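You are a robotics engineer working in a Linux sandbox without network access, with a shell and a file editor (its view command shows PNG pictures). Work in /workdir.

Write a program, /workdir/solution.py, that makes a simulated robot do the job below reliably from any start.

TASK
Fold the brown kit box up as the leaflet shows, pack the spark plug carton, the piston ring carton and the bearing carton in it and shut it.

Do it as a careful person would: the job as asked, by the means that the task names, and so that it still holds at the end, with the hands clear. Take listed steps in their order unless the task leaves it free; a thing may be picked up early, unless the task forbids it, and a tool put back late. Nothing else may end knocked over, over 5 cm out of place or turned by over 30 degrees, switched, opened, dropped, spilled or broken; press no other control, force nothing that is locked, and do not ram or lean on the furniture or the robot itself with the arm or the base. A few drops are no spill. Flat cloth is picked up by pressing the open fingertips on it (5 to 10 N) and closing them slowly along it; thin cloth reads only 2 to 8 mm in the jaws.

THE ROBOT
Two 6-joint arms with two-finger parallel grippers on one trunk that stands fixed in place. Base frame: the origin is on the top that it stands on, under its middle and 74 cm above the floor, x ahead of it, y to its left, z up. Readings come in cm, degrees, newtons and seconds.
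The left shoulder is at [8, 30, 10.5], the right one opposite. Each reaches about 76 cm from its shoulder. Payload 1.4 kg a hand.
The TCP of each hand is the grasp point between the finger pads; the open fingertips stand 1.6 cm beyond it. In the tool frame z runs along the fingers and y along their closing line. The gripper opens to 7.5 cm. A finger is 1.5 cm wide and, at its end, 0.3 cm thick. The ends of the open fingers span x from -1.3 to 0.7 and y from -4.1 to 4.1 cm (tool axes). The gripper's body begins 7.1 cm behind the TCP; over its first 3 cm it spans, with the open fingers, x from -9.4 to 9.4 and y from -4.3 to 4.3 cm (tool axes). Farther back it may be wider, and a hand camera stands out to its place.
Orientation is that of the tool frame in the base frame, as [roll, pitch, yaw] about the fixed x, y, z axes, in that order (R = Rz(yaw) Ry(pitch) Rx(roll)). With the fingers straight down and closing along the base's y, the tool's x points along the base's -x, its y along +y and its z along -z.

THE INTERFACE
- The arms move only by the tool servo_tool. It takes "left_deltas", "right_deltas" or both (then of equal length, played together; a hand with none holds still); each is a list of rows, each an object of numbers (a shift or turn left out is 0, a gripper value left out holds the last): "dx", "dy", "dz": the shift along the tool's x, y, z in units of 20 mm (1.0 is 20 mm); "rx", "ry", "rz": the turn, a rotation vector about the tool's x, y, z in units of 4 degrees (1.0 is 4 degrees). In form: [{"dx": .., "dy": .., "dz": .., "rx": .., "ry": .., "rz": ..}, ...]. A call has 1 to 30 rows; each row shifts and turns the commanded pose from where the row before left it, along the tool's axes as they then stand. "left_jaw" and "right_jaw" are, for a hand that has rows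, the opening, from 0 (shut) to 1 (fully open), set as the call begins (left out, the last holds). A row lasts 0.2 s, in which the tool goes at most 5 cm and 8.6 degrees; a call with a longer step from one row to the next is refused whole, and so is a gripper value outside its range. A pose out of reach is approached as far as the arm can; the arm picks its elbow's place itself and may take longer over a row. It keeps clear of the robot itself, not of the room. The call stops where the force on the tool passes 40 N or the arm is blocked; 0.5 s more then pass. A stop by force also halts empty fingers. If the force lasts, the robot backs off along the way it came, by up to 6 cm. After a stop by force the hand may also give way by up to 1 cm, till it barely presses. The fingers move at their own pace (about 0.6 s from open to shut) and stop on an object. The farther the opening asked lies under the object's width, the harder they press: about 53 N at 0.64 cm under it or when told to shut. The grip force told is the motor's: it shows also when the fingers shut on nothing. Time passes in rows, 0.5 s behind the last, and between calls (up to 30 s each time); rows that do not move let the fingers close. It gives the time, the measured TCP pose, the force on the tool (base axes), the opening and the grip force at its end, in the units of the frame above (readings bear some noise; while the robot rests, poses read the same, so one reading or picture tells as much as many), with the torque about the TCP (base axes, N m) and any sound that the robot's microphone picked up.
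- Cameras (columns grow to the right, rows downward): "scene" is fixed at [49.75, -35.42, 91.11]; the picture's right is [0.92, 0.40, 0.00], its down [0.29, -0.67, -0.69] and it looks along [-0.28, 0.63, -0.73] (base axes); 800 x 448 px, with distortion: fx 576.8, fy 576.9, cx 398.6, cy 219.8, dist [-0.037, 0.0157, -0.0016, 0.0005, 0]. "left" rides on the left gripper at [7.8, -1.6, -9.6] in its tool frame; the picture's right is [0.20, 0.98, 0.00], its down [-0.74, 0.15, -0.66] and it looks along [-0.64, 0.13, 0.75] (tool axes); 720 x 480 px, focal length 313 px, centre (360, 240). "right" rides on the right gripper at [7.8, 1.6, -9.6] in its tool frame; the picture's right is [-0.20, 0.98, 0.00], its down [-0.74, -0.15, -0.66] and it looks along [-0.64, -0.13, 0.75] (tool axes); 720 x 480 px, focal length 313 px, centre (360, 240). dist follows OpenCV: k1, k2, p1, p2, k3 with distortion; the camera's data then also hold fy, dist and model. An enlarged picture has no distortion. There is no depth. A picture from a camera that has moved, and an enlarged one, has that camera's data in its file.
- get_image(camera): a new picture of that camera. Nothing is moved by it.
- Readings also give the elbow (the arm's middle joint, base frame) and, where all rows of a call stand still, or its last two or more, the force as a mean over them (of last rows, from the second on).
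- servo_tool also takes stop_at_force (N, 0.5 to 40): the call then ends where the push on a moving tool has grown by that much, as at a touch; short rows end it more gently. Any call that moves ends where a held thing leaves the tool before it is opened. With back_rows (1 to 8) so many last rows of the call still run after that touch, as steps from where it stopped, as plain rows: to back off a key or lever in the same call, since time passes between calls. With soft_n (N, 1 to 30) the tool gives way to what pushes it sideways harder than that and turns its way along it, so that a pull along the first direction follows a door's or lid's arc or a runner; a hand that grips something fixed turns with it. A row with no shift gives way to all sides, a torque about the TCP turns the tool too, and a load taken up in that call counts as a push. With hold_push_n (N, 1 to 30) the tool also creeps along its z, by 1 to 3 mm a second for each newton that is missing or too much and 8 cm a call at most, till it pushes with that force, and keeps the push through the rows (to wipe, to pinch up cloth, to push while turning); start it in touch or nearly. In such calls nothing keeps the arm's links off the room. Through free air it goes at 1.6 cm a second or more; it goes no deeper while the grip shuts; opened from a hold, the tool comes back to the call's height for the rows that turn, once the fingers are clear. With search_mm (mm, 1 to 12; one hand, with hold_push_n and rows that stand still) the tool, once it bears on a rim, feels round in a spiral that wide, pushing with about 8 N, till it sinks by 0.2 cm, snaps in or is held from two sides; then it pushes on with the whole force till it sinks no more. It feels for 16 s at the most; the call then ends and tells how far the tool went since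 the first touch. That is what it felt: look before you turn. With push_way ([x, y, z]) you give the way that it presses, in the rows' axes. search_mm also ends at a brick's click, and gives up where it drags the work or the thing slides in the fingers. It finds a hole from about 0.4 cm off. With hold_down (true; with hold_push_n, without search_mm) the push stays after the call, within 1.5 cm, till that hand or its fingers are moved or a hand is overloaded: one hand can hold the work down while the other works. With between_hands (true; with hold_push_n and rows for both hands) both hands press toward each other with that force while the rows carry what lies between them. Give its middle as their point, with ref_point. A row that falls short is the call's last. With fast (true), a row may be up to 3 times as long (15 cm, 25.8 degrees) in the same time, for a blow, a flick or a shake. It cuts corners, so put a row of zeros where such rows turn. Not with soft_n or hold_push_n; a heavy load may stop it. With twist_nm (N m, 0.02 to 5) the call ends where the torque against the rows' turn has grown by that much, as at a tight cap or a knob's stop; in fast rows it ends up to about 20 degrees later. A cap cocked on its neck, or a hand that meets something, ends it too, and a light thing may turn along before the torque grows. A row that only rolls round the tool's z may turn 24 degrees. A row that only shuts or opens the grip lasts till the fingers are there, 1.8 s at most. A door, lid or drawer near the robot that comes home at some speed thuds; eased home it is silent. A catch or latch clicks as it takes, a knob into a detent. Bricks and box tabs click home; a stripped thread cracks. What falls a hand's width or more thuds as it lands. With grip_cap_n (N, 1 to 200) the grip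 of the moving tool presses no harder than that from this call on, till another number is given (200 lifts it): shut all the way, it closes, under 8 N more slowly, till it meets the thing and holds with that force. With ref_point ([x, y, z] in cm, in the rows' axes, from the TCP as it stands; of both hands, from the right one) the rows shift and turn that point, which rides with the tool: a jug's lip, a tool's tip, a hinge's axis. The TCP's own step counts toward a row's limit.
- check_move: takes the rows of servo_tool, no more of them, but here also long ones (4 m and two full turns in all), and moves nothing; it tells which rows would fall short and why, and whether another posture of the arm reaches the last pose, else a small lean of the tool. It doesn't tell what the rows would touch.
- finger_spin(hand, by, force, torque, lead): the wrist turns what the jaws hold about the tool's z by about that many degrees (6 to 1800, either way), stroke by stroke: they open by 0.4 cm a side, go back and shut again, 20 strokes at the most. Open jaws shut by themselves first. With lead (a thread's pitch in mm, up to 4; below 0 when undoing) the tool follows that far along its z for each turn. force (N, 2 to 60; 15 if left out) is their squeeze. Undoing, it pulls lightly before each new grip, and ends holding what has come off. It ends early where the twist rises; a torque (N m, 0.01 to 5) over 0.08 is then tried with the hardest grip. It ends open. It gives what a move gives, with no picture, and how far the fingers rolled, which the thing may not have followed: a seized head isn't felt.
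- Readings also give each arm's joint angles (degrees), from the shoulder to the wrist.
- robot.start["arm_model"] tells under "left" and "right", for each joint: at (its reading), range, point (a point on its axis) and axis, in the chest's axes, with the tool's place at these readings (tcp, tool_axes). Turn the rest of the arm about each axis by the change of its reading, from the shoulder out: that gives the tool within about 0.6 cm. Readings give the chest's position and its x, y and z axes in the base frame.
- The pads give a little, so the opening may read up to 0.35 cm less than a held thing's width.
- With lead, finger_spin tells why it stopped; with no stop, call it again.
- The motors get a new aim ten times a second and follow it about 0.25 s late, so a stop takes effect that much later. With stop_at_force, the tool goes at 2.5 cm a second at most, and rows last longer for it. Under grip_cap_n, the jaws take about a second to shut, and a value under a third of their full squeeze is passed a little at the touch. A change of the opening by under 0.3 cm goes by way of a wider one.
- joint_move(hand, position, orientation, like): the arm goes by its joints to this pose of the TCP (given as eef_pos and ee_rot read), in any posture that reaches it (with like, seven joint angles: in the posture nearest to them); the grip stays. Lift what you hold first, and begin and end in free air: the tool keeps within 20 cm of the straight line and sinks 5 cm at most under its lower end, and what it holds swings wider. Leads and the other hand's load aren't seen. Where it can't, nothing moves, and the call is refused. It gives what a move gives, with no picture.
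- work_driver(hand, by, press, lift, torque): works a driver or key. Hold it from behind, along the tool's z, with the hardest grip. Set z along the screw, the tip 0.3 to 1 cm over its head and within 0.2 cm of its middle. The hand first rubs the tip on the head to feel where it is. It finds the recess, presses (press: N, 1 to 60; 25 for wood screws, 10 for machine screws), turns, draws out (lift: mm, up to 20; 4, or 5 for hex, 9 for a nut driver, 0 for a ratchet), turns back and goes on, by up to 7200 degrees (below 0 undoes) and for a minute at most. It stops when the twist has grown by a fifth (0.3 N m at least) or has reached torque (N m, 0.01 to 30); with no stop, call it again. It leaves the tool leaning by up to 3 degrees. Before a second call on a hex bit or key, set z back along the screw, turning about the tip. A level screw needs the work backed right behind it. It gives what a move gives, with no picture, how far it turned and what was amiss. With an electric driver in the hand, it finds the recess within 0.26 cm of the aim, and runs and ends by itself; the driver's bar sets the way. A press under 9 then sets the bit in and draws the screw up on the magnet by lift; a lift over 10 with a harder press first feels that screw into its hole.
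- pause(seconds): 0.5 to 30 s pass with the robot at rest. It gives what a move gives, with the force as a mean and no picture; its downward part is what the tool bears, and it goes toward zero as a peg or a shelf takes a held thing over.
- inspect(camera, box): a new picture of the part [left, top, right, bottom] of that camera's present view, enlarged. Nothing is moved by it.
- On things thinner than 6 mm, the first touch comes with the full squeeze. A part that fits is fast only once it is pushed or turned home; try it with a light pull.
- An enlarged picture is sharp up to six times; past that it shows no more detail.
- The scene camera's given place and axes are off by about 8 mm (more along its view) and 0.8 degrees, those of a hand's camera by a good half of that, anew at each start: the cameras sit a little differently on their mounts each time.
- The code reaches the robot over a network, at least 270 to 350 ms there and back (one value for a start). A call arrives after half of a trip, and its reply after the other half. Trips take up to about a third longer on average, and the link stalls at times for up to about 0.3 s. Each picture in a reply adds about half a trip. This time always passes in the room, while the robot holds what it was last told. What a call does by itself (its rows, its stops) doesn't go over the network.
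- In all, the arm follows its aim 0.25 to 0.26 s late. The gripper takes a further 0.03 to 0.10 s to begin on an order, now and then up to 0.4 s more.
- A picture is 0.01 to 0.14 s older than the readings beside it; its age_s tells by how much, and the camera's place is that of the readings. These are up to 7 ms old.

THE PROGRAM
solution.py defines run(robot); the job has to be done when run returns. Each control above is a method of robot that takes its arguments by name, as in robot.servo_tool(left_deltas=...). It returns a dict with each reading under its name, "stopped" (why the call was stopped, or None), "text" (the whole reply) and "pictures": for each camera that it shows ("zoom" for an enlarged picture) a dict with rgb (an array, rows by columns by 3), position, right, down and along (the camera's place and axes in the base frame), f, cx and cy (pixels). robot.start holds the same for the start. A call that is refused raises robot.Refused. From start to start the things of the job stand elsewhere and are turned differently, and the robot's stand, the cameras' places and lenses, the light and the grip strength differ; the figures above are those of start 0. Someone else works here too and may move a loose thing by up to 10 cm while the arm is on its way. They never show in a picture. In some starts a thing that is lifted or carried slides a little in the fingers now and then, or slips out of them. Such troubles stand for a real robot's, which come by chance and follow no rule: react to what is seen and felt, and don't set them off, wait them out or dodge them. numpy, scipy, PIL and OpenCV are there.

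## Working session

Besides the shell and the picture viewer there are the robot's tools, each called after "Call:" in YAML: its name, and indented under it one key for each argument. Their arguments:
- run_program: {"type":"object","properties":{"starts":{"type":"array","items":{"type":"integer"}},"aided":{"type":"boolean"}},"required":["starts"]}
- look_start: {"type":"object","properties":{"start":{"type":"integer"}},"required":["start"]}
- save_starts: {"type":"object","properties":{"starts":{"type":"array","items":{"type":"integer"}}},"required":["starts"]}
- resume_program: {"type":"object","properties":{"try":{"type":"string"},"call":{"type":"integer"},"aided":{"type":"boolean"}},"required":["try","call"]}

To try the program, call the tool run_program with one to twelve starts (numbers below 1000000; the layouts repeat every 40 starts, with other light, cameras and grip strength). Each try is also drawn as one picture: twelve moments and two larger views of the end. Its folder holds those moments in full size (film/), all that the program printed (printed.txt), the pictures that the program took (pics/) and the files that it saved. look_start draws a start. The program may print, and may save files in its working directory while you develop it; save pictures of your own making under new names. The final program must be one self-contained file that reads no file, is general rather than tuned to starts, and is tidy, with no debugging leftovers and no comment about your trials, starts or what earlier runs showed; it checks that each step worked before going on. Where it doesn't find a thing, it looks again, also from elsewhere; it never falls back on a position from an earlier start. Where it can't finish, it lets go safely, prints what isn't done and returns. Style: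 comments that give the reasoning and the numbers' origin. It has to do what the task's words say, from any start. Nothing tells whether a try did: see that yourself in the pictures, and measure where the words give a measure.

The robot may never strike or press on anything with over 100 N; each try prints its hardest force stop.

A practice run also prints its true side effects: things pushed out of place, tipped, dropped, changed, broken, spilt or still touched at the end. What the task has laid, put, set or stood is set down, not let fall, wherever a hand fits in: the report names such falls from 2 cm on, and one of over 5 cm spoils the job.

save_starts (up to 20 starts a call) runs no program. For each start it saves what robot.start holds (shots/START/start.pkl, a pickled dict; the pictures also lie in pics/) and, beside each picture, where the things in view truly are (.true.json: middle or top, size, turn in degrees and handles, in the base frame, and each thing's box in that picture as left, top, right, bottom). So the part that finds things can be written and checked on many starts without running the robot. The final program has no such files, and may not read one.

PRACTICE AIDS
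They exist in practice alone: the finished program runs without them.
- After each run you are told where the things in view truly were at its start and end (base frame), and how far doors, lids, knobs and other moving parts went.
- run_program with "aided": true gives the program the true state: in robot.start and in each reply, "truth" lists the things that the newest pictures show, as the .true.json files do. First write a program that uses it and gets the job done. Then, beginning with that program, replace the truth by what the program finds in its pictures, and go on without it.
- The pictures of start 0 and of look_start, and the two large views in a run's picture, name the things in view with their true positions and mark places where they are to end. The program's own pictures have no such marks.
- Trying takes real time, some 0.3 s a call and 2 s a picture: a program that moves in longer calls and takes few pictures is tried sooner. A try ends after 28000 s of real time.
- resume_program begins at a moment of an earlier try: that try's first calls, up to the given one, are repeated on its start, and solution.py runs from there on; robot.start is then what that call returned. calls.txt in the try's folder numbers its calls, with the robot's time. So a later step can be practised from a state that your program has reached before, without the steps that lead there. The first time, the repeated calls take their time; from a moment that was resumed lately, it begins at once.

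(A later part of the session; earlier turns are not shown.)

```bash
cd /workdir; cat src/e_fold.py
```

```text
# ---------------------------------------------------------------- hand movements at the box

DOWN = np.diag([-1.0, 1, -1])
Aim = namedtuple("Aim", "pose force point")
Step = namedtuple("Step", "hand aims jaw grip step still exact", defaults=(None, None, 2.0, 0, False))


class Hold:
    """A hand in a frame: fingers down, closing along its x, the camera toward one end of its y (flip),
    tipped toward -y by tilt. A lean is toward +x."""

    def __init__(self, frame, flip, tilt=0):
        self.frame, self.flip, self.tilt = frame, flip, tilt

    def at(self, x, y, z, lean=0, finger=0, push=(0, 0, 0)):
        """Puts the point of the tips' line that lies finger cm from its middle at (x, y, z)."""
        axes = rot(Y, lean) @ rot(X, self.tilt) @ rot(Z, -90 * self.flip) @ DOWN
        # The tips are 1.2 cm wide, and a tipped hand leads with a corner.
        point = vec(-0.6 * self.flip * np.sign(self.tilt), finger * self.flip, TIP)
        return Aim(self.frame @ pose(axes, vec(x, y, z) - axes @ point), self.frame[:3, :3] @ push, point)

    def along(self, angle, radius, y=0, **rest):
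        """The fingers along a panel that is folded by angle, their tips radius from its crease."""
        return self.at(radius * cos(angle), y, radius * sin(angle), 90 - angle, **rest)


def postures(aims, frames, hand):
    """Joint aims (frames, aims, 6) for aims that are given in each of these frames."""
    poses, forces, points = map(np.array, zip(*aims))
    frames = np.array(frames)
    q = joints(frames[:, None] @ poses, hand)
    loaded = forces.any(1)
    if loaded.any():
        forces = np.einsum("fij,aj->fai", frames[:, :3, :3], forces[loaded])
        q[:, loaded] += give(q[:, loaded].reshape(-1, 6), hand, forces.reshape(-1, 3),
                             np.tile(points[loaded], (len(frames), 1))).reshape(len(frames), -1, 6)
    return q


def script_room(script, frames):
    """The least room that the arms have in a list of steps, for each frame it could be played in.
    A hand that pushes is checked both where it is and where it is aimed."""
    frames, room = np.array(frames), np.full(len(frames), 9.0)
    held = {hand: np.tile(joints(parked(hand), hand), (2, len(frames), 1)) for hand in HANDS}
    for hand, aims, *_ in script:
        aims = aims[:-1:3] + aims[-1:]
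        for loaded in (0, 1):
            fit = room > 0
            if not aims or not fit.any():
                continue
            q = postures([aim._replace(force=aim.force * loaded) for aim in aims], frames[fit], hand)
            held[hand][loaded, fit], q = q[:, -1], q.reshape(-1, 6)
            other = held[OTHER[hand]][loaded, fit].repeat(len(aims), 0)
            gaps = np.minimum(own_room(q, hand), arms_gap({hand: q, OTHER[hand]: other}) - 0.5)
            room[fit] = np.minimum(room[fit], gaps.reshape(fit.sum(), -1).min(1))
    return room


def moved(aim, by, force=None):
    return Aim(by @ aim.pose, by[:3, :3] @ aim.force if force is None else force, aim.point)


def chain(*parts):
    """Where a run of panels ends in a crease's frame; each is given by its length and its angle to the bench."""
    return sum(length * vec(cos(angle), 0, sin(angle)) for length, angle in parts)


def pinch_up(box, hand, flip, tilt, y, name):
    hold, press = Hold(box.crease(name), flip, tilt), 28
    x = -1.5
    width = WIDTHS[name] * cos(box.angles[name]) - x - 0.2

    def pressed(opening):
        return hold.at(x, y, 0.05, 3, -opening / 2, -press * Z)._replace(point=vec(0, -0.2 * opening * flip, TIP))

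    return [Step(hand, [hold.at(x, y, 3.5, 3, -OPEN / 2)], jaw=OPEN),
            Step(hand, [hold.at(x, y, 0.2, 3, -OPEN / 2), pressed(OPEN)], step=1, still=1),
            Step(hand, [pressed(width)], jaw=0, grip=15, still=6),
            Step(hand, [hold.at(x, y, 0.05, -lean, -width / 2, -press * Z) for lean in range(0, 41, 8)], step=1),
            Step(hand, [hold.at(x, y, 0.2, -30, -OPEN / 2)], jaw=OPEN, still=1),
            Step(hand, [hold.at(x, y, 4, -15, -OPEN / 2)])]


def scoop(box, hand, flip, tilt, y, name):
    hold, opening, lean = Hold(CREASES[name], flip, tilt), 3.0, 36
    edge, _, high = apply(np.linalg.inv(CREASES[name]) @ box.panels[name] @ CREASES[name], WIDTHS[name] * X)
    depth = min(2.8, high / cos(lean))
    x, z = edge - depth * sin(lean) - 0.5, high - depth * cos(lean) - 0.1
    return [Step(hand, [hold.at(edge + 1.2, y, max(4, high + 1), lean, opening / 2)], jaw=opening),
            Step(hand, [hold.at(edge + 1.2, y, z, lean, opening / 2), hold.at(x, y, z, lean, opening / 2)], step=1.5),
            Step(hand, [hold.at(x - 0.5, y, z + 0.5, lean)], jaw=0, grip=35, step=0.4, still=3)]


def grip_wall(box, hand, flip, tilt, y, name):
    hold, angle = Hold(box.crease(name), flip, tilt), box.angles[name]
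    return [Step(hand, [hold.along(angle, WIDTHS[name] + 2.5, y)], jaw=3.5),
            Step(hand, [hold.along(angle + 3, 2.3, y)]),
            Step(hand, [], jaw=0, grip=45, still=3)]


def crease_over(box, hand, flip, tilt, y, name, top):
    hold, angle, width = Hold(box.crease(name), flip, tilt), box.angles[name], WIDTHS[name]
    taking, rest = (scoop if angle < 45 else grip_wall)(box, hand, flip, tilt, y, name), 0.68 * top - 17
    return taking + [
        Step(hand, [hold.along(a, 2.3, y, push=vec(1, 0, min(0, 80 - a) / 12))
                    for a in np.linspace(max(54, angle), top, 10)], still=24),
        Step(hand, [hold.along(a, 2.5, y) for a in np.linspace(top, rest + 20, 5)]),
        Step(hand, [hold.along(rest + 8, 3, y)], jaw=4, still=1),
        Step(hand, [hold.along(rest + 2, width + 2.5, y)])]


def set_upright(box, hand, flip, tilt, y, name):
    hold, angle = Hold(box.crease(name), flip, tilt), 94
    return grip_wall(box, hand, flip, tilt, y, name) + [
        Step(hand, [hold.along(angle, 2.3, y, push=-3 * Z)], still=2),
        Step(hand, [hold.along(angle, 2.3, y)], jaw=3.5, still=1),
        Step(hand, [hold.along(angle, 8, y)])]


def pin(hand, flip, tilt, y, lean=0, x=0):
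    """Three steps: over the box's middle line, down on it with 21 N, and up again."""
    hold = Hold(np.eye(4), flip, tilt)
    over, touch, press = (hold.at(x, y, z, lean, push=-force * Z) for z, force in ((8, 0), (0.4, 0), (0.1, 21)))
    return [Step(hand, [over], jaw=0.5, step=3), Step(hand, [touch, press], step=1.5), Step(hand, [touch, over], step=3)]


def wipe_ear(box, hand, flip, name, top):
    s, e = np.sign(PANELS[name][1])
    side = box.angles[PANELS[name][0]]
    hold, radius, opening = Hold(np.eye(4), e, -42 * e), 4.2, 4.5

    def at(angle, z=1.5, force=0):
        x = HALF_WIDTH - radius * sin(angle) + (0.3 + 3 * cos(side)) * max(cos(angle), 0)
        z += radius * cos(side) * max(sin(angle), 0)
        return hold.at(s * x, e * (HALF_DEPTH + radius * cos(angle)), z, s * np.interp(angle, (50, 100), (8, 0)),
                       s * opening / 2, force * vec(-s * cos(angle), -e * sin(angle), 0))

    start = min(box.angles[name], 60) - 24
    *down, up = pin(OTHER[hand], flip, 20 * e, 14 if e < 0 else -9.5)
    return down + [
        Step(hand, [at(start, 7.5)], jaw=opening),
        Step(hand, [at(start)] + [at(a, force=1 + a / 80) for a in np.linspace(start + 20, top, 10)], step=1.5, still=16),
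        Step(hand, [at(110), at(80), at(65), at(65, 7.5)]), up]


def crease_front(box, hand, flip, tilt, y, pinning):
    hold = Hold(CREASES["front wall"], flip, tilt)
    over, down, up = pin(OTHER[hand], *pinning)
    aside = [moved(over.aims[0], planar(0, back, 0)) for back in (3, 13)]

    def leading(wall, curl, force=0):
        place = chain((WALL, wall), (WIDTHS["wall top"], wall + curl / 4), (2.9, wall + curl)) + y * Y
        return hold.at(*place, 90 - wall - curl, push=force * vec(-1, 0, -0.3))

    def turning(wall, angle, force=0):
        return hold.at(*chain((WALL + 0.05, wall)) + y * Y, 90 - angle, push=-force * Z)

    return [over, down, *scoop(box, hand, flip, tilt, y, "inner wall"),
            Step(hand, [leading(*angles, 5) for angles in np.linspace((5, 50), (75, 25), 7)], still=12),
            Step(hand, [leading(56, 25, 3), leading(38, 25)]),
            Step(hand, [], jaw=3.5, still=1),
            Step(hand, [turning(39, 49)], step=1, exact=True),
            Step(hand, [], jaw=0, grip=200, still=3),
            up._replace(aims=up.aims[:1] + aside),
            Step(hand, [turning(*each) for each in np.linspace((35, 61, 2), (8, 138, 8.6), 7)], still=18),
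            Step(hand, [turning(15, 95)]),
            up._replace(aims=aside[:1]), down,
            Step(hand, [turning(50, 115)], still=4),
            Step(hand, [turning(30, 100)]),
            Step(hand, [], jaw=3, still=1),
            Step(hand, [hold.at(2.5, y, 9.5, -15)]),
            *roll_front(box, hand, flip, tilt, y, pinning)[2:]]


def roll_front(box, hand, flip, tilt, y, pinning):
    hold, push = Hold(CREASES["front wall"], flip, tilt), 7
    *down, up = pin(OTHER[hand], *pinning)

    def at(lean, opening, radius=3.6, wall=90, push=push, weight=2):
        return hold.at(*chain((radius, wall), (0.2, wall - 90)), lean, opening / 2, chain((push, wall + 90), (weight, -90)))

    def before(x, z, lean=56):
        return hold.at(x, 0, z, lean, OPEN / 2)

    return down + [
        Step(hand, [before(9, 9, 20), before(11, 5)], jaw=OPEN),
        Step(hand, [before(8, 1.5), before(5, 0.6), before(3.4, 0.6)]),
        Step(hand, [at(56, OPEN, wall=wall, push=push * wall / 90) for wall in range(30, 91, 15)], step=1.5),
        Step(hand, [at(38, 5)], jaw=5, grip=40, step=1),
        Step(hand, [at(20, 3.4)], jaw=3.4, step=1),
        Step(hand, [at(5, 3.4, 3.1, weight=3), at(0, 3.4, 1, weight=6)], step=1),
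        Step(hand, [at(0, 1, 1, push=push / 2, weight=0)], jaw=0, grip=200, step=1, still=3),
        Step(hand, [hold.at(-0.3, 0, 2.6)], jaw=3, still=2),
        Step(hand, [hold.at(-0.3, 0, 8.5)]), up]


LID = WIDTHS["lid"]
RAISED = {"back wall": 90, "lid": 58}


def behind_lid(flip, tilt, wall, lid, along=9.5, off=0.3, force=2, inward=0):
    angle = wall + lid
    return Hold(CREASES["back wall"], flip, tilt).at(
        *chain((WALL, wall), (along, angle), (off, angle - 90)), np.clip(195 - angle, 42, 62),
        push=chain((force, angle + 90), (inward, 180)))


def before_flap(y, z, force=0):
    return Hold(np.eye(4), -1, 45).at(0, y - 0.95, z - 0.74, push=force * Y)


def flap_edge(box):
    return apply(box.panels["lid flap"], (0, 29.5, 0))[1:]


def raise_lid(box, hand, flip, tilt, front_flip, front_tilt):
    hold, other, at = Hold(CREASES["back wall"], flip, tilt), OTHER[hand], partial(behind_lid, flip, tilt)
    wall, lid, flap = (box.angles[name] for name in ("back wall", "lid", "lid flap"))

    def on_front(y, z, push=(0, 0, 0)):
        return Hold(pose(rot(Z, 90)), front_flip, front_tilt).at(y, 0, z, -60, push=push)

    def under_flap(wall, force=0):
        bend = wall * 13 / 12
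        return hold.at(*chain((WALL, wall), (LID, bend), (1.4, bend + flap), (0.3, bend + flap - 90)),
                       min(62, 48 + wall / 2), push=chain((force, wall + 90), (-2.5 * force, wall)))

    steps = []
    if wall + lid < 125:
        steps += [Step(other, [on_front(-5.2, 9)], jaw=0),
                  Step(other, [on_front(-5.2, 6), on_front(-5.2, 5.7, (2, 0, -14))], step=1.5, still=1)]
    release = [Step(other, [on_front(-5.2, 6.2), on_front(-11, 7.5)])] if steps else []
    if wall < 15:
        steps += [Step(hand, [hold.at(23, 0, 7, 48), moved(under_flap(wall), planar(0, 2.5, 0))], jaw=0),
                  Step(hand, [under_flap(wall)] + [under_flap(angle, 1.4) for angle in np.linspace(wall, 80, 8)], still=8),
                  Step(hand, [under_flap(45, 0.7), under_flap(24, 0.3), at(18, 0, 15.5, 0, 0)])]
        wall = 15
    start, (y, z) = at(wall, lid, 11, 2.8, 0), flap_edge(box.folded(RAISED))
    return steps + [
        Step(hand, [moved(start, planar(0, 5, 0)), start], jaw=0),
        Step(hand, [at(*each) for each in np.linspace((wall, lid, 11), (90, min(lid + 9, 60), 9.5), 5)]
             + [at(91, angle) for angle in (20, 32, 42) if angle > lid + 9]),
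        *release,
        Step(hand, [at(90, 60)], step=1, still=1),
        Step(other, [before_flap(y - 4, z - 1)], jaw=4)]


def tuck_flap(box, hand):
    y, z = flap_edge(box) - (0, 1)
    return [Step(hand, [before_flap(y - 4, z), before_flap(y - 1.2, z)], exact=True),
            Step(hand, [before_flap(y, z), before_flap(y / 2 - 2.4, z / 4 + 5.25, 2.5), before_flap(-4.6, 7, 4)], step=1)]


def press_home(hand, flip, tilt):
    at = partial(behind_lid, flip, tilt)
    return [Step(hand, [at(85, 80, force=7, inward=2)], step=1),
            Step(OTHER[hand], [before_flap(-9, 7.5)]),
            Step(hand, [at(90, 92, force=8)], step=1, still=14),
            Step(hand, [at(90, 90, off=1, force=0), at(90, 90, off=8, force=0)])]


def shut_lid(box, hand, flip, tilt, *front):
    return raise_lid(box, hand, flip, tilt, *front) + tuck_flap(box.folded(RAISED), OTHER[hand]) + press_home(hand, flip, tilt)


def slide(gripping, frames):
    """Takes hold of a thing in three steps and slides it through these frames, against 1 to 2 N of friction."""
    over, onto, grip = gripping
    hand, held = onto.hand, onto.aims[-1]
    return [step._replace(aims=[moved(aim, frames[0]) for aim in step.aims]) for step in gripping] + [
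        Step(hand, [moved(held, frame, 1.5 * way) for frame, way in zip(frames, headings(held, frames))], step=2.5, still=1),
        Step(hand, [moved(held, frames[-1], 0 * Z)], jaw=3, still=1),
        Step(hand, [moved(over.aims[0], frames[-1])])]


def slide_box(box, hand, flip, tilt, name, frames):
    return slide(grip_wall(box, hand, flip, tilt, 0, name), frames)


def slide_tray(hand, flip, tilt, spot, frames):
    """The rim stands only 6 mm over the tray's floor, so the inner fingertip rests on that as the jaws shut."""
    hold = Hold(planar(*spot), flip, tilt)
    return slide([Step(hand, [hold.at(0, 0, 4)], jaw=3.2),
                  Step(hand, [hold.at(0, 0, 0.35, push=-4 * Z)], step=1.2),
                  Step(hand, [], jaw=0, grip=200, still=3)], frames)


def headings(aim, frames):
    ways = np.gradient([(frame @ aim.pose)[:3, 3] for frame in frames], axis=0)
    return ways / np.hypot(np.linalg.norm(ways, axis=1), 0.3)[:, None]


def drag(hand, flip, tilt, spot, frames):
    """Slides a flat thing through these frames under the open fingertips, which stand along its y.
    They hold on it with a friction of about 1, and it on the bench with about 0.4."""
    hold, press = Hold(pose(rot(Z, 90), spot), flip, tilt), 14
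    down = hold.at(0, 0, -0.2, push=-press * Z)
    return [Step(hand, [moved(hold.at(0, 0, 4), frames[0])], jaw=OPEN),
            Step(hand, [moved(hold.at(0, 0, 0.2), frames[0]), moved(down, frames[0])]
                 + [moved(down, frame, press * (0.45 * way - Z)) for frame, way in zip(frames, headings(down, frames))], still=2),
            Step(hand, [moved(aim, frames[-1]) for aim in (down, hold.at(0, 0, 0), hold.at(0, 0, 4))])]


def shove(hand, flip, frames):
    """Pushes the shut box along by its front wall; two fingertips wide apart keep it from turning."""
    hold = Hold(np.eye(4), flip, 35 - 10 * flip)
    aims = [hold.at(0, -11, 8), hold.at(0, -11, 2), hold.at(0, -8.1, 2)]
    return [Step(hand, [moved(aim, frames[0]) for aim in aims], jaw=OPEN),
            Step(hand, [moved(aims[2], frame) for frame in frames] + [moved(aim, frames[-1]) for aim in aims[::-1]], step=1.5)]


def take(hand, hold, opening):
    """The fingertips go to 3 mm over the tray's floor."""
    return [Step(hand, [hold.at(0, 0, 6.5)], jaw=OPEN, exact=True),
            Step(hand, [hold.at(0, 0, 3.2)], jaw=opening, exact=True),
            Step(hand, [hold.at(0, 0, 0.7)], step=1.2, exact=True),
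            Step(hand, [], jaw=0, grip=25, still=5),
            Step(hand, [hold.at(0, 0, 7.5)], step=1.5)]


def lay(hand, hold, opening):
    """The carton is eased down till the soft arm leans on it a little; only then do the jaws open."""
    return [Step(hand, [hold.at(0, 0, 7.5), hold.at(0, 0, 3.4)], exact=True),
            Step(hand, [hold.at(0, 0, 0.35)], step=0.8, still=1),
            Step(hand, [], jaw=opening, still=2),
            Step(hand, [hold.at(0, 0, 7.5)], step=1.5)]
```

```bash
cd /workdir; cat src/f_job.py src/g_run.py
```

```text
# ---------------------------------------------------------------- the job

FLIPS = (1, -1)
ORIGIN = (0, 0, 0)
# The pole and the arms' feet; only flat card passes under them.
POSTS = vec((0, 0), *choices([5], (-36, -30, -24, 24, 30, 36)))
# Where each carton goes on the box's floor, and the heading along which the jaws close there. All keep
# 1 cm or more from one another and from where the lid's wings and flap come down.
BERTHS = {"spark plug carton": (0, 3.6, 90), "piston ring carton": (-3.4, -1.4, 0), "bearing carton": (3.5, -1.1, 0)}


def frames_of(places):
    x, y, yaw = np.transpose(places)
    return np.array([[cos(yaw), -sin(yaw), 0 * x, x], [sin(yaw), cos(yaw), 0 * x, y],
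                     [0 * x, 0 * x, 1 + 0 * x, 0 * x], [0 * x, 0 * x, 0 * x, 1 + 0 * x]]).transpose(2, 0, 1)


def is_near(place, goal, distance, turn):
    return np.hypot(*(goal - place)[:2]) < distance and abs(wrap(goal[2] - place[2])) < turn


def holds(tilts, spots):
    """The ways to put a hand to a thing, the plainest first."""
    return [(hand, flip, tilt, spot) for tilt, spot, hand, flip in choices(tilts, spots, HANDS, FLIPS)]


def roomiest(script, ways, frame=np.eye(4)):
    """The first way to play a script that has ample room, else the one with the most; and that room."""
    best = (ways[0], -np.inf)
    for way in ways:
        if (room := script_room(script(*way), [frame])[0]) > best[1]:
            best = (way, room)
        if room > 2.5:
            break
    return best


def slide_way(thing, goal, turn, nearest):
    """Places that lead a thing to goal, drawn in where it would reach off the bench or to an x under nearest."""
    shift = (goal - thing.place)[:2]
    way = thing.place + np.linspace(0, 1, 3 + int(np.hypot(*shift) / 4 + abs(turn) / 10))[:, None] * (*shift, turn)
    reach = frames_of(way)[:, 0, :3] @ np.vstack(thing.at(ORIGIN).pieces()).T
    way[1:-1, 0] = np.clip(way[:, 0], nearest - reach.min(1), FAR_LIMIT - 0.1 - reach.max(1))[1:-1]
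    return way


def plan_slide(script, ways, places):
    """The steps for as many of these places as one hold lasts, and the last of them."""
    for count in range(len(places), 1, -1):
        sliding = partial(script, frames=frames_of(places[:count]))
        way, room = roomiest(sliding, ways)
        if room > 1.5:
            break
    return sliding(*way), places[count - 1]


class Job:
    def __init__(self, arms, eyes):
        self.arms, self.eyes = arms, eyes
        self.box = self.tray = self.tray_home = self.cartons = self.front_hand = None
        self.wary = True

    # ------------------------------------------------------------ looking and acting

    def look(self, *outcomes, place=None):
        """Finds the box after a step that should have left it at place, or with one of these sets of angles."""
        guesses = [self.box.folded(angles) for angles in outcomes] if place is None else [self.box.at(place)]
        guesses.append(self.box)
        self.keep_above(guesses)
        self.box = self.eyes.find_box(guesses, outcomes[0] if outcomes else ())
        self.keep_above([self.box])

    def keep_above(self, boxes):
        self.arms.safe_height = max(9, *(box.edge_points()[:, 2].max() + 2.5 for box in boxes))

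    def check_unmoved(self, hand):
        """Someone may have moved the box while the hand was on its way. After an alarm it is looked for
        with care, so the next check is left out."""
        self.wary = not self.wary or self.eyes.glance(hand, self.box) is not None
        if not self.wary:
            raise Trouble("the box is no longer where it was")

    def play(self, steps, frame=np.eye(4), away=HANDS, check=None):
        """Plays steps in a frame; the hands that are away travel there first. Tells whether all went through."""
        arms, away, first = self.arms, set(away), steps[0].hand
        aims = [postures(step.aims, [frame], step.hand)[0] if step.aims else [] for step in steps]
        try:
            if away:
                own = np.vstack([q for step, q in zip(steps, aims) if step.hand == first and step.aims])
                gap = arms_gap({first: own, OTHER[first]: arms.posture(OTHER[first])}).min()
                if gap < 5 or arms.route(first, tool_pose(own[0], first))[1] < 1:
                    arms.park(OTHER[first])
            for step, q in zip(steps, aims):
                hand, poses = step.hand, [tool_pose(each, step.hand) for each in q]
                if hand in away:
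                    away.remove(hand)
                    arms.travel(hand, poses[0], step.jaw)
                    if check and hand == first:
                        check(hand)
                arms.move({hand: poses}, {} if step.jaw is None else {hand: step.jaw}, step.grip, step.step, still=step.still)
                if step.exact:
                    arms.settle(hand)
        except Trouble as trouble:
            print("Backing off:", trouble)
            arms.back_off()
            return False
        return True

    def work(self, script, ways, *outcomes, **given):
        """Plays a script at the box in the best of these ways, and looks at what came of it."""
        script = partial(script, **given)
        way = self.make_room(script, ways, outcomes[0])
        self.play(script(self.box.at(ORIGIN), *way), self.box.frame, check=self.check_unmoved)
        self.look(*outcomes)

    # ------------------------------------------------------------ making room

    def clear_at(self, box, places, margin):
        """Whether the box would lie clear of the robot and the leaflet at each place, and by margin of the tray."""
        outline = box.at(ORIGIN).edge_points()[::6]
        points = np.einsum("fij,nj->fni", frames_of(places)[:, :3], np.insert(outline, 3, 1, 1))
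        at_post = (np.linalg.norm(points[:, :, None, :2] - POSTS, axis=3).min(2) < 7) & (outline[:, 2] > 0.7)
        return ~((self.tray.distance(points) < margin) | at_post | (points[..., 0] > FAR_LIMIT)).any(1)

    def way_to(self, goal):
        """The better of the two ways round to goal, after the count of its places that are not clear."""
        turn = wrap(goal[2] - self.box.place[2])
        turns = [turn] + [turn - np.copysign(360, turn)] * int(abs(turn) > 120)
        ways = [slide_way(self.box, goal, turn, -8) for turn in turns]
        return min(((np.sum(~self.clear_at(self.box, way, 1)[2:]), way) for way in ways), key=lambda pair: pair[0])

    def move_box(self, goal):
        for attempt in range(8):
            if attempt and is_near(self.box.place, goal, 3, 7):
                return
            box, places = self.box.at(ORIGIN), self.way_to(goal)[1]
            if walls := [name for name in ("left side", "right side") if box.angles[name] > 60]:
                steps, end = plan_slide(partial(slide_box, box), holds((0, 20, -20), walls), places)
            else:
                # On a small panel the bench rubs close under the fingers, so they can turn the blank too.
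                spots = [(x * s, y, CARD) for x, y, panel in ((11.8, 7.2, "side"), (11.8, -7.2, "side"), (10.4, 19.3, "lid wing"))
                         for s, side in ((-1, "left"), (1, "right")) if box.angles[f"{side} {panel}"] < 10]
                steps, end = plan_slide(drag, holds((0, 20, -20), spots), places)
            self.play(steps, check=self.check_unmoved)
            self.look(place=end)

    def move_tray(self, goal):
        for attempt in range(6):
            if is_near(self.tray.place, goal, 2, 8):
                return
            tray = self.tray
            cartons = np.vstack([carton.pieces(7)[0] for carton in self.cartons.values()])
            ways = holds((0, 12, -12), choices((6.3, -6.3), (0, -7, 7), [0]) + choices([0], (12.3, -12.3), [90]))
            rooms = [finger_room(slide_tray(*way, [tray.frame] * 2)[1].aims[0].pose, 3.2, cartons) for way in ways]
            ways = [way for way, room in zip(ways, rooms) if room >= min(0.6, np.median(rooms))]
            steps, end = plan_slide(slide_tray, ways, slide_way(tray, goal, wrap(goal[2] - tray.place[2]), 12))
            self.play(steps, check=self.check_tray)
            self.tray = self.eyes.find_block(tray.at(end))
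            for name, carton in self.cartons.items():
                if tray.distance(carton.frame[:3, 3]) < 0:
                    self.cartons[name] = carton.at(place_of(self.tray.frame @ np.linalg.inv(tray.frame) @ carton.frame))
        if not is_near(self.tray.place, goal, 4, 20):
            raise Trouble("the tray does not go where it should")

    def check_tray(self, hand):
        found = spot(self.eyes.picture(hand), self.tray, 12)
        if found and not is_near(found.place, self.tray.place, 3, 15):
            raise Trouble("the tray is no longer where it was")

    def make_room(self, script, ways, outcome):
        """The best way to play a script, after moving the box to where the arms have room for it."""
        facing = 90 + 90 * SIDE[self.front_hand]
        places = vec(*choices(range(16, 33, 2), range(-21, 22, 3), range(facing - 60, facing + 61, 10)))
        rooms = None
        for attempt in range(5):
            box = self.box.at(ORIGIN)
            way, room = roomiest(partial(script, box), ways, self.box.frame)
            if room > (0.7 if attempt else 1.5) and self.clear_at(box, [self.box.place], 1.5 if attempt else 3.5)[0]:
                return way
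            if rooms is None:
                places = places[self.clear_at(box, places, 4.5) & self.clear_at(box.folded(outcome), places, 4.5)]
                rooms = np.zeros(len(places))
                for each in ways:
                    short = rooms < 3.5
                    rooms[short] = np.maximum(rooms[short], script_room(script(box, *each), frames_of(places[short])))
            change = places - self.box.place
            worth = np.minimum(rooms, 3.5) - np.hypot(*change.T[:2]) / 40 - abs(wrap(change[:, 2])) / 120
            self.move_box(min(places[np.argsort(-worth)[:6]], key=lambda place: self.way_to(place)[0]))
        raise Trouble("there is no room for the arms")

    # ------------------------------------------------------------ the steps

    def clear_bench(self):
        """The hands can work together only in the middle, so the tray is slid aside for the while,
        crosswise before one arm. That arm gets the box's front, which is the shorter end."""
        self.box, self.tray, self.cartons = self.eyes.find_all()
        self.front_hand = "left" if self.tray.place[1] > self.box.place[1] else "right"
        side, yaw = SIDE[self.front_hand], self.tray.place[2]
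        if min(self.tray.pieces()[0][:, 1] * side) < 23:
            self.tray_home = self.tray.place
            self.move_tray(vec(29.5, 31 * side, yaw + wrap(90 - yaw, 180)))
            self.look()
        self.move_box(vec(24, 0, 90 + 90 * side))
        self.box = self.eyes.find_box([self.box], count=8)

    def lift_edge(self, name):
        for attempt in range(5):
            if self.box.angles[name] + (name == "inner wall") * self.box.angles["wall top"] > 13:
                return
            self.work(pinch_up, holds((0, -10, 10), (0,) if "wing" in name else (0, -3, 3)), {name: 24}, name=name)
        raise Trouble(f"the {name} does not come off the bench")

    def fold_panel(self, name, top, rest):
        ears = {ear: -18 for ear in FOLDS if PANELS[ear][0] == name}
        for attempt in range(4):
            self.lift_edge(name)
            self.work(crease_over, holds((0, -20, 20), (0,) if "wing" in name else (0, -3, 3)), {name: rest, **ears},
                      name=name, top=top)
            if self.box.angles[name] > rest - 5 - 2 * attempt - (rest < 80) * 10:
                return
        raise Trouble(f"the {name} does not stay up")

    def stand_side(self, name, least):
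        for attempt in range(2):
            if self.box.angles[name] < least - 3 * attempt:
                self.work(set_upright, holds((0, 20, -20, 35, -35), [0]), {name: 90}, name=name)

    def raise_sides(self):
        # The inner wall's edge can be pinched up only while there is nothing in the hand's way.
        self.lift_edge("inner wall")
        for side in ("left side", "right side"):
            self.fold_panel(side, 155, 89)

    def fold_ear(self, name, top):
        side = PANELS[name][0]
        for attempt in range(4):
            self.stand_side(side, 80)
            self.work(wipe_ear, choices(HANDS, FLIPS), {side: 82, name: 92}, name=name, top=top)
            if self.box.angles[name] > 87 - 3 * attempt:
                return
            top += 3 * (self.box.angles[name] > 70)
        raise Trouble(f"the {name} does not stay in")

    def fold_ears(self):
        for (end, top), side in choices((("back", 146), ("front", 144)), HANDS):
            self.fold_ear(f"{side} {end} ear", top)

    def lock_front(self):
        hand, side = self.front_hand, SIDE[self.front_hand]
        ways = [(hand, side, -tilt * side, y * side, flip) for tilt, y, flip in choices((10, 0, 20), (2, 0), FLIPS)]
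        names = ("front wall", "wall top", "inner wall")
        outcomes = [dict(zip(names, angles)) for angles in ((90, 83, 97), (52, 63, 30), (45, 8, 20))]
        for attempt in range(5):
            for name in ("left side", "right side"):
                self.stand_side(name, 88)
            creased = self.box.angles["wall top"] + self.box.angles["inner wall"] > 55
            if not creased:
                self.lift_edge("inner wall")
            self.arms.heard = ""
            self.work(roll_front if creased else crease_front, ways, *outcomes)
            if "click" in self.arms.heard and self.box.angles["front wall"] > 80:
                self.box = self.box.folded(outcomes[0])
                return
        raise Trouble("the inner wall's tabs do not click into their slots")

    def plan_transfer(self, name):
        """A hand, its holds at the carton and at the berth, and the carton's width between the jaws."""
        carton, berth = self.cartons[name], self.box.frame @ planar(*BERTHS[name])
        edges = self.box.edge_points()
        around = np.vstack([edges[edges[:, 2] > 1]] + [self.cartons[other].pieces(7)[0] for other in BERTHS if other != name])
        plans = []
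        for hand, flip, tilt, axis, turn in choices(HANDS, FLIPS, (0, 15, -15, 30, -30), (0, 1), (0, 180)):
            width = carton.size[axis]
            ends = [Hold(carton.frame @ planar(0, 0, 90 * axis), flip, tilt), Hold(berth @ planar(0, 0, turn), flip, tilt)]
            if width < OPEN - 1.5:
                room = script_room(take(hand, ends[0], OPEN) + lay(hand, ends[1], OPEN), [np.eye(4)])[0]
                fingers = [min(1, finger_room(hold.at(0, 0, 0.5).pose, width + wider, around)) for hold, wider in zip(ends, (2, 1))]
                plans.append((min(room, 1.5) + min(room, 4) / 8 + sum(fingers) - abs(tilt) / 100, hand, *ends, width))
        return max(plans, key=lambda plan: plan[0])[1:]

    def transfer(self, name):
        """Takes a carton to its berth. Tells whether it was still in the jaws when they laid it down."""
        arms, carton = self.arms, self.cartons[name]
        hand, source, berth, width = self.plan_transfer(name)
        # From just above it the camera sees the carton best, and whether it is still there.
        found = self.play(take(hand, source, OPEN)[:1]) and spot(self.eyes.picture(hand), carton, 2, 0.5)
        if not found:
            return False
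        source.frame = found.frame @ np.linalg.inv(carton.frame) @ source.frame
        if not self.play(take(hand, source, width + 2.2)[1:], away=()) or arms.opening(hand) < 1.2:
            return False
        opening = arms.opening(hand) + 1.1
        self.play([Step(hand, [berth.at(0, 0, arms.safe_height)])])
        self.wary = not self.wary or self.eyes.glance(hand, self.box) is not None
        if arms.opening(hand) < 1.2:
            return False
        if not self.wary:
            self.play(lay(hand, source, opening))
            return False
        self.cartons[name] = found.at(place_of(berth.frame @ np.linalg.inv(source.frame) @ found.frame))
        steps = lay(hand, berth, opening)
        held = self.play(steps[:2], away=()) and arms.opening(hand) > 1.2
        return self.play(steps[2:], away=()) and held

    def is_packed(self, carton):
        """The wings come down 8.4 cm from the middle, the flap 5.6 cm before it, and the back ears stand 6.4 behind."""
        x, y, _ = apply(np.linalg.inv(self.box.frame), carton.pieces()[0]).T
        return max(abs(x)) < 7.8 and min(y) > -5.1 and max(y) < 5.8

    def pack(self, name):
        laid = False
        for attempt in range(9):
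            self.cartons[name] = self.eyes.find_block(self.cartons[name])
            if laid and self.is_packed(self.cartons[name]):
                return
            self.look()
            laid = self.transfer(name)
        if not self.is_packed(self.eyes.find_block(self.cartons[name])):
            raise Trouble("it does not come to lie in the box")

    def fold_lid_edges(self):
        self.look()
        for side in HANDS:
            self.fold_panel(f"{side} lid wing", 158, 93)
        self.fold_panel("lid flap", 112, 62)

    def shut(self):
        front, names = self.front_hand, ("back wall", "lid", "lid flap")
        ways = [(OTHER[front], flip, tilt, front_flip, front_tilt)
                for tilt, front_tilt, flip, front_flip in choices((0, 20, -20), (0, 20, -20), FLIPS, FLIPS)]
        for attempt in range(5):
            way = self.make_room(shut_lid, ways, {})
            if self.play(raise_lid(self.box.at(ORIGIN), *way), self.box.frame, check=self.check_unmoved):
                box = self.box.folded(RAISED)
                box = self.eyes.glance(front, box, names) or box
                self.play(tuck_flap(box.at(ORIGIN), front) + press_home(*way[:3]), box.frame, away=())
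            self.look(*(dict(zip(names, angles)) for angles in ((89, 92, 88), (85, 64, 70), (40, 35, 70))))
            if self.box.angles["back wall"] + self.box.angles["lid"] > 174:
                return
        raise Trouble("the lid does not stay shut")

    def return_tray(self):
        if self.tray_home is None:
            return
        self.tray = self.eyes.find_block(self.tray)
        way = [self.tray.at(place) for place in slide_way(self.tray, self.tray_home, wrap((self.tray_home - self.tray.place)[2]), 12)]
        for attempt in range(4):
            places = self.box.place - np.arange(0, 50, 2)[:, None] * Y * SIDE[self.front_hand]
            gaps = vec(*(min(tray.distance(self.box.at(place).edge_points()).min() for tray in way) for place in places))
            if gaps[0] > 3:
                break
            steps, end = plan_slide(shove, choices(HANDS, FLIPS), places[:np.argmax(gaps > 5) + 1])
            self.play(steps, check=self.check_unmoved)
            self.look(place=end)
        self.move_tray(self.tray_home)

    def steps(self):
        return [("find the things and make room", self.clear_bench),
                ("raise the sides", self.raise_sides),
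                ("fold the ears in", self.fold_ears),
                ("roll the front wall over and lock it", self.lock_front),
                *((f"pack the {name}", partial(self.pack, name)) for name in BERTHS),
                ("fold the lid's wings and flap", self.fold_lid_edges),
                ("shut the lid", self.shut),
                ("put the tray back", self.return_tray)]


def run(robot):
    arms = Arms(robot)
    steps = Job(arms, Eyes(arms)).steps()
    try:
        while steps:
            steps[0][1]()
            del steps[0]
    except (Trouble, robot.Refused) as trouble:
        print(f"Stopped: {trouble}. Not done: {'; '.join(name for name, _ in steps)}.")
        arms.back_off()
    for hand in HANDS:
        with suppress(Trouble, robot.Refused):
            arms.park(hand)
```

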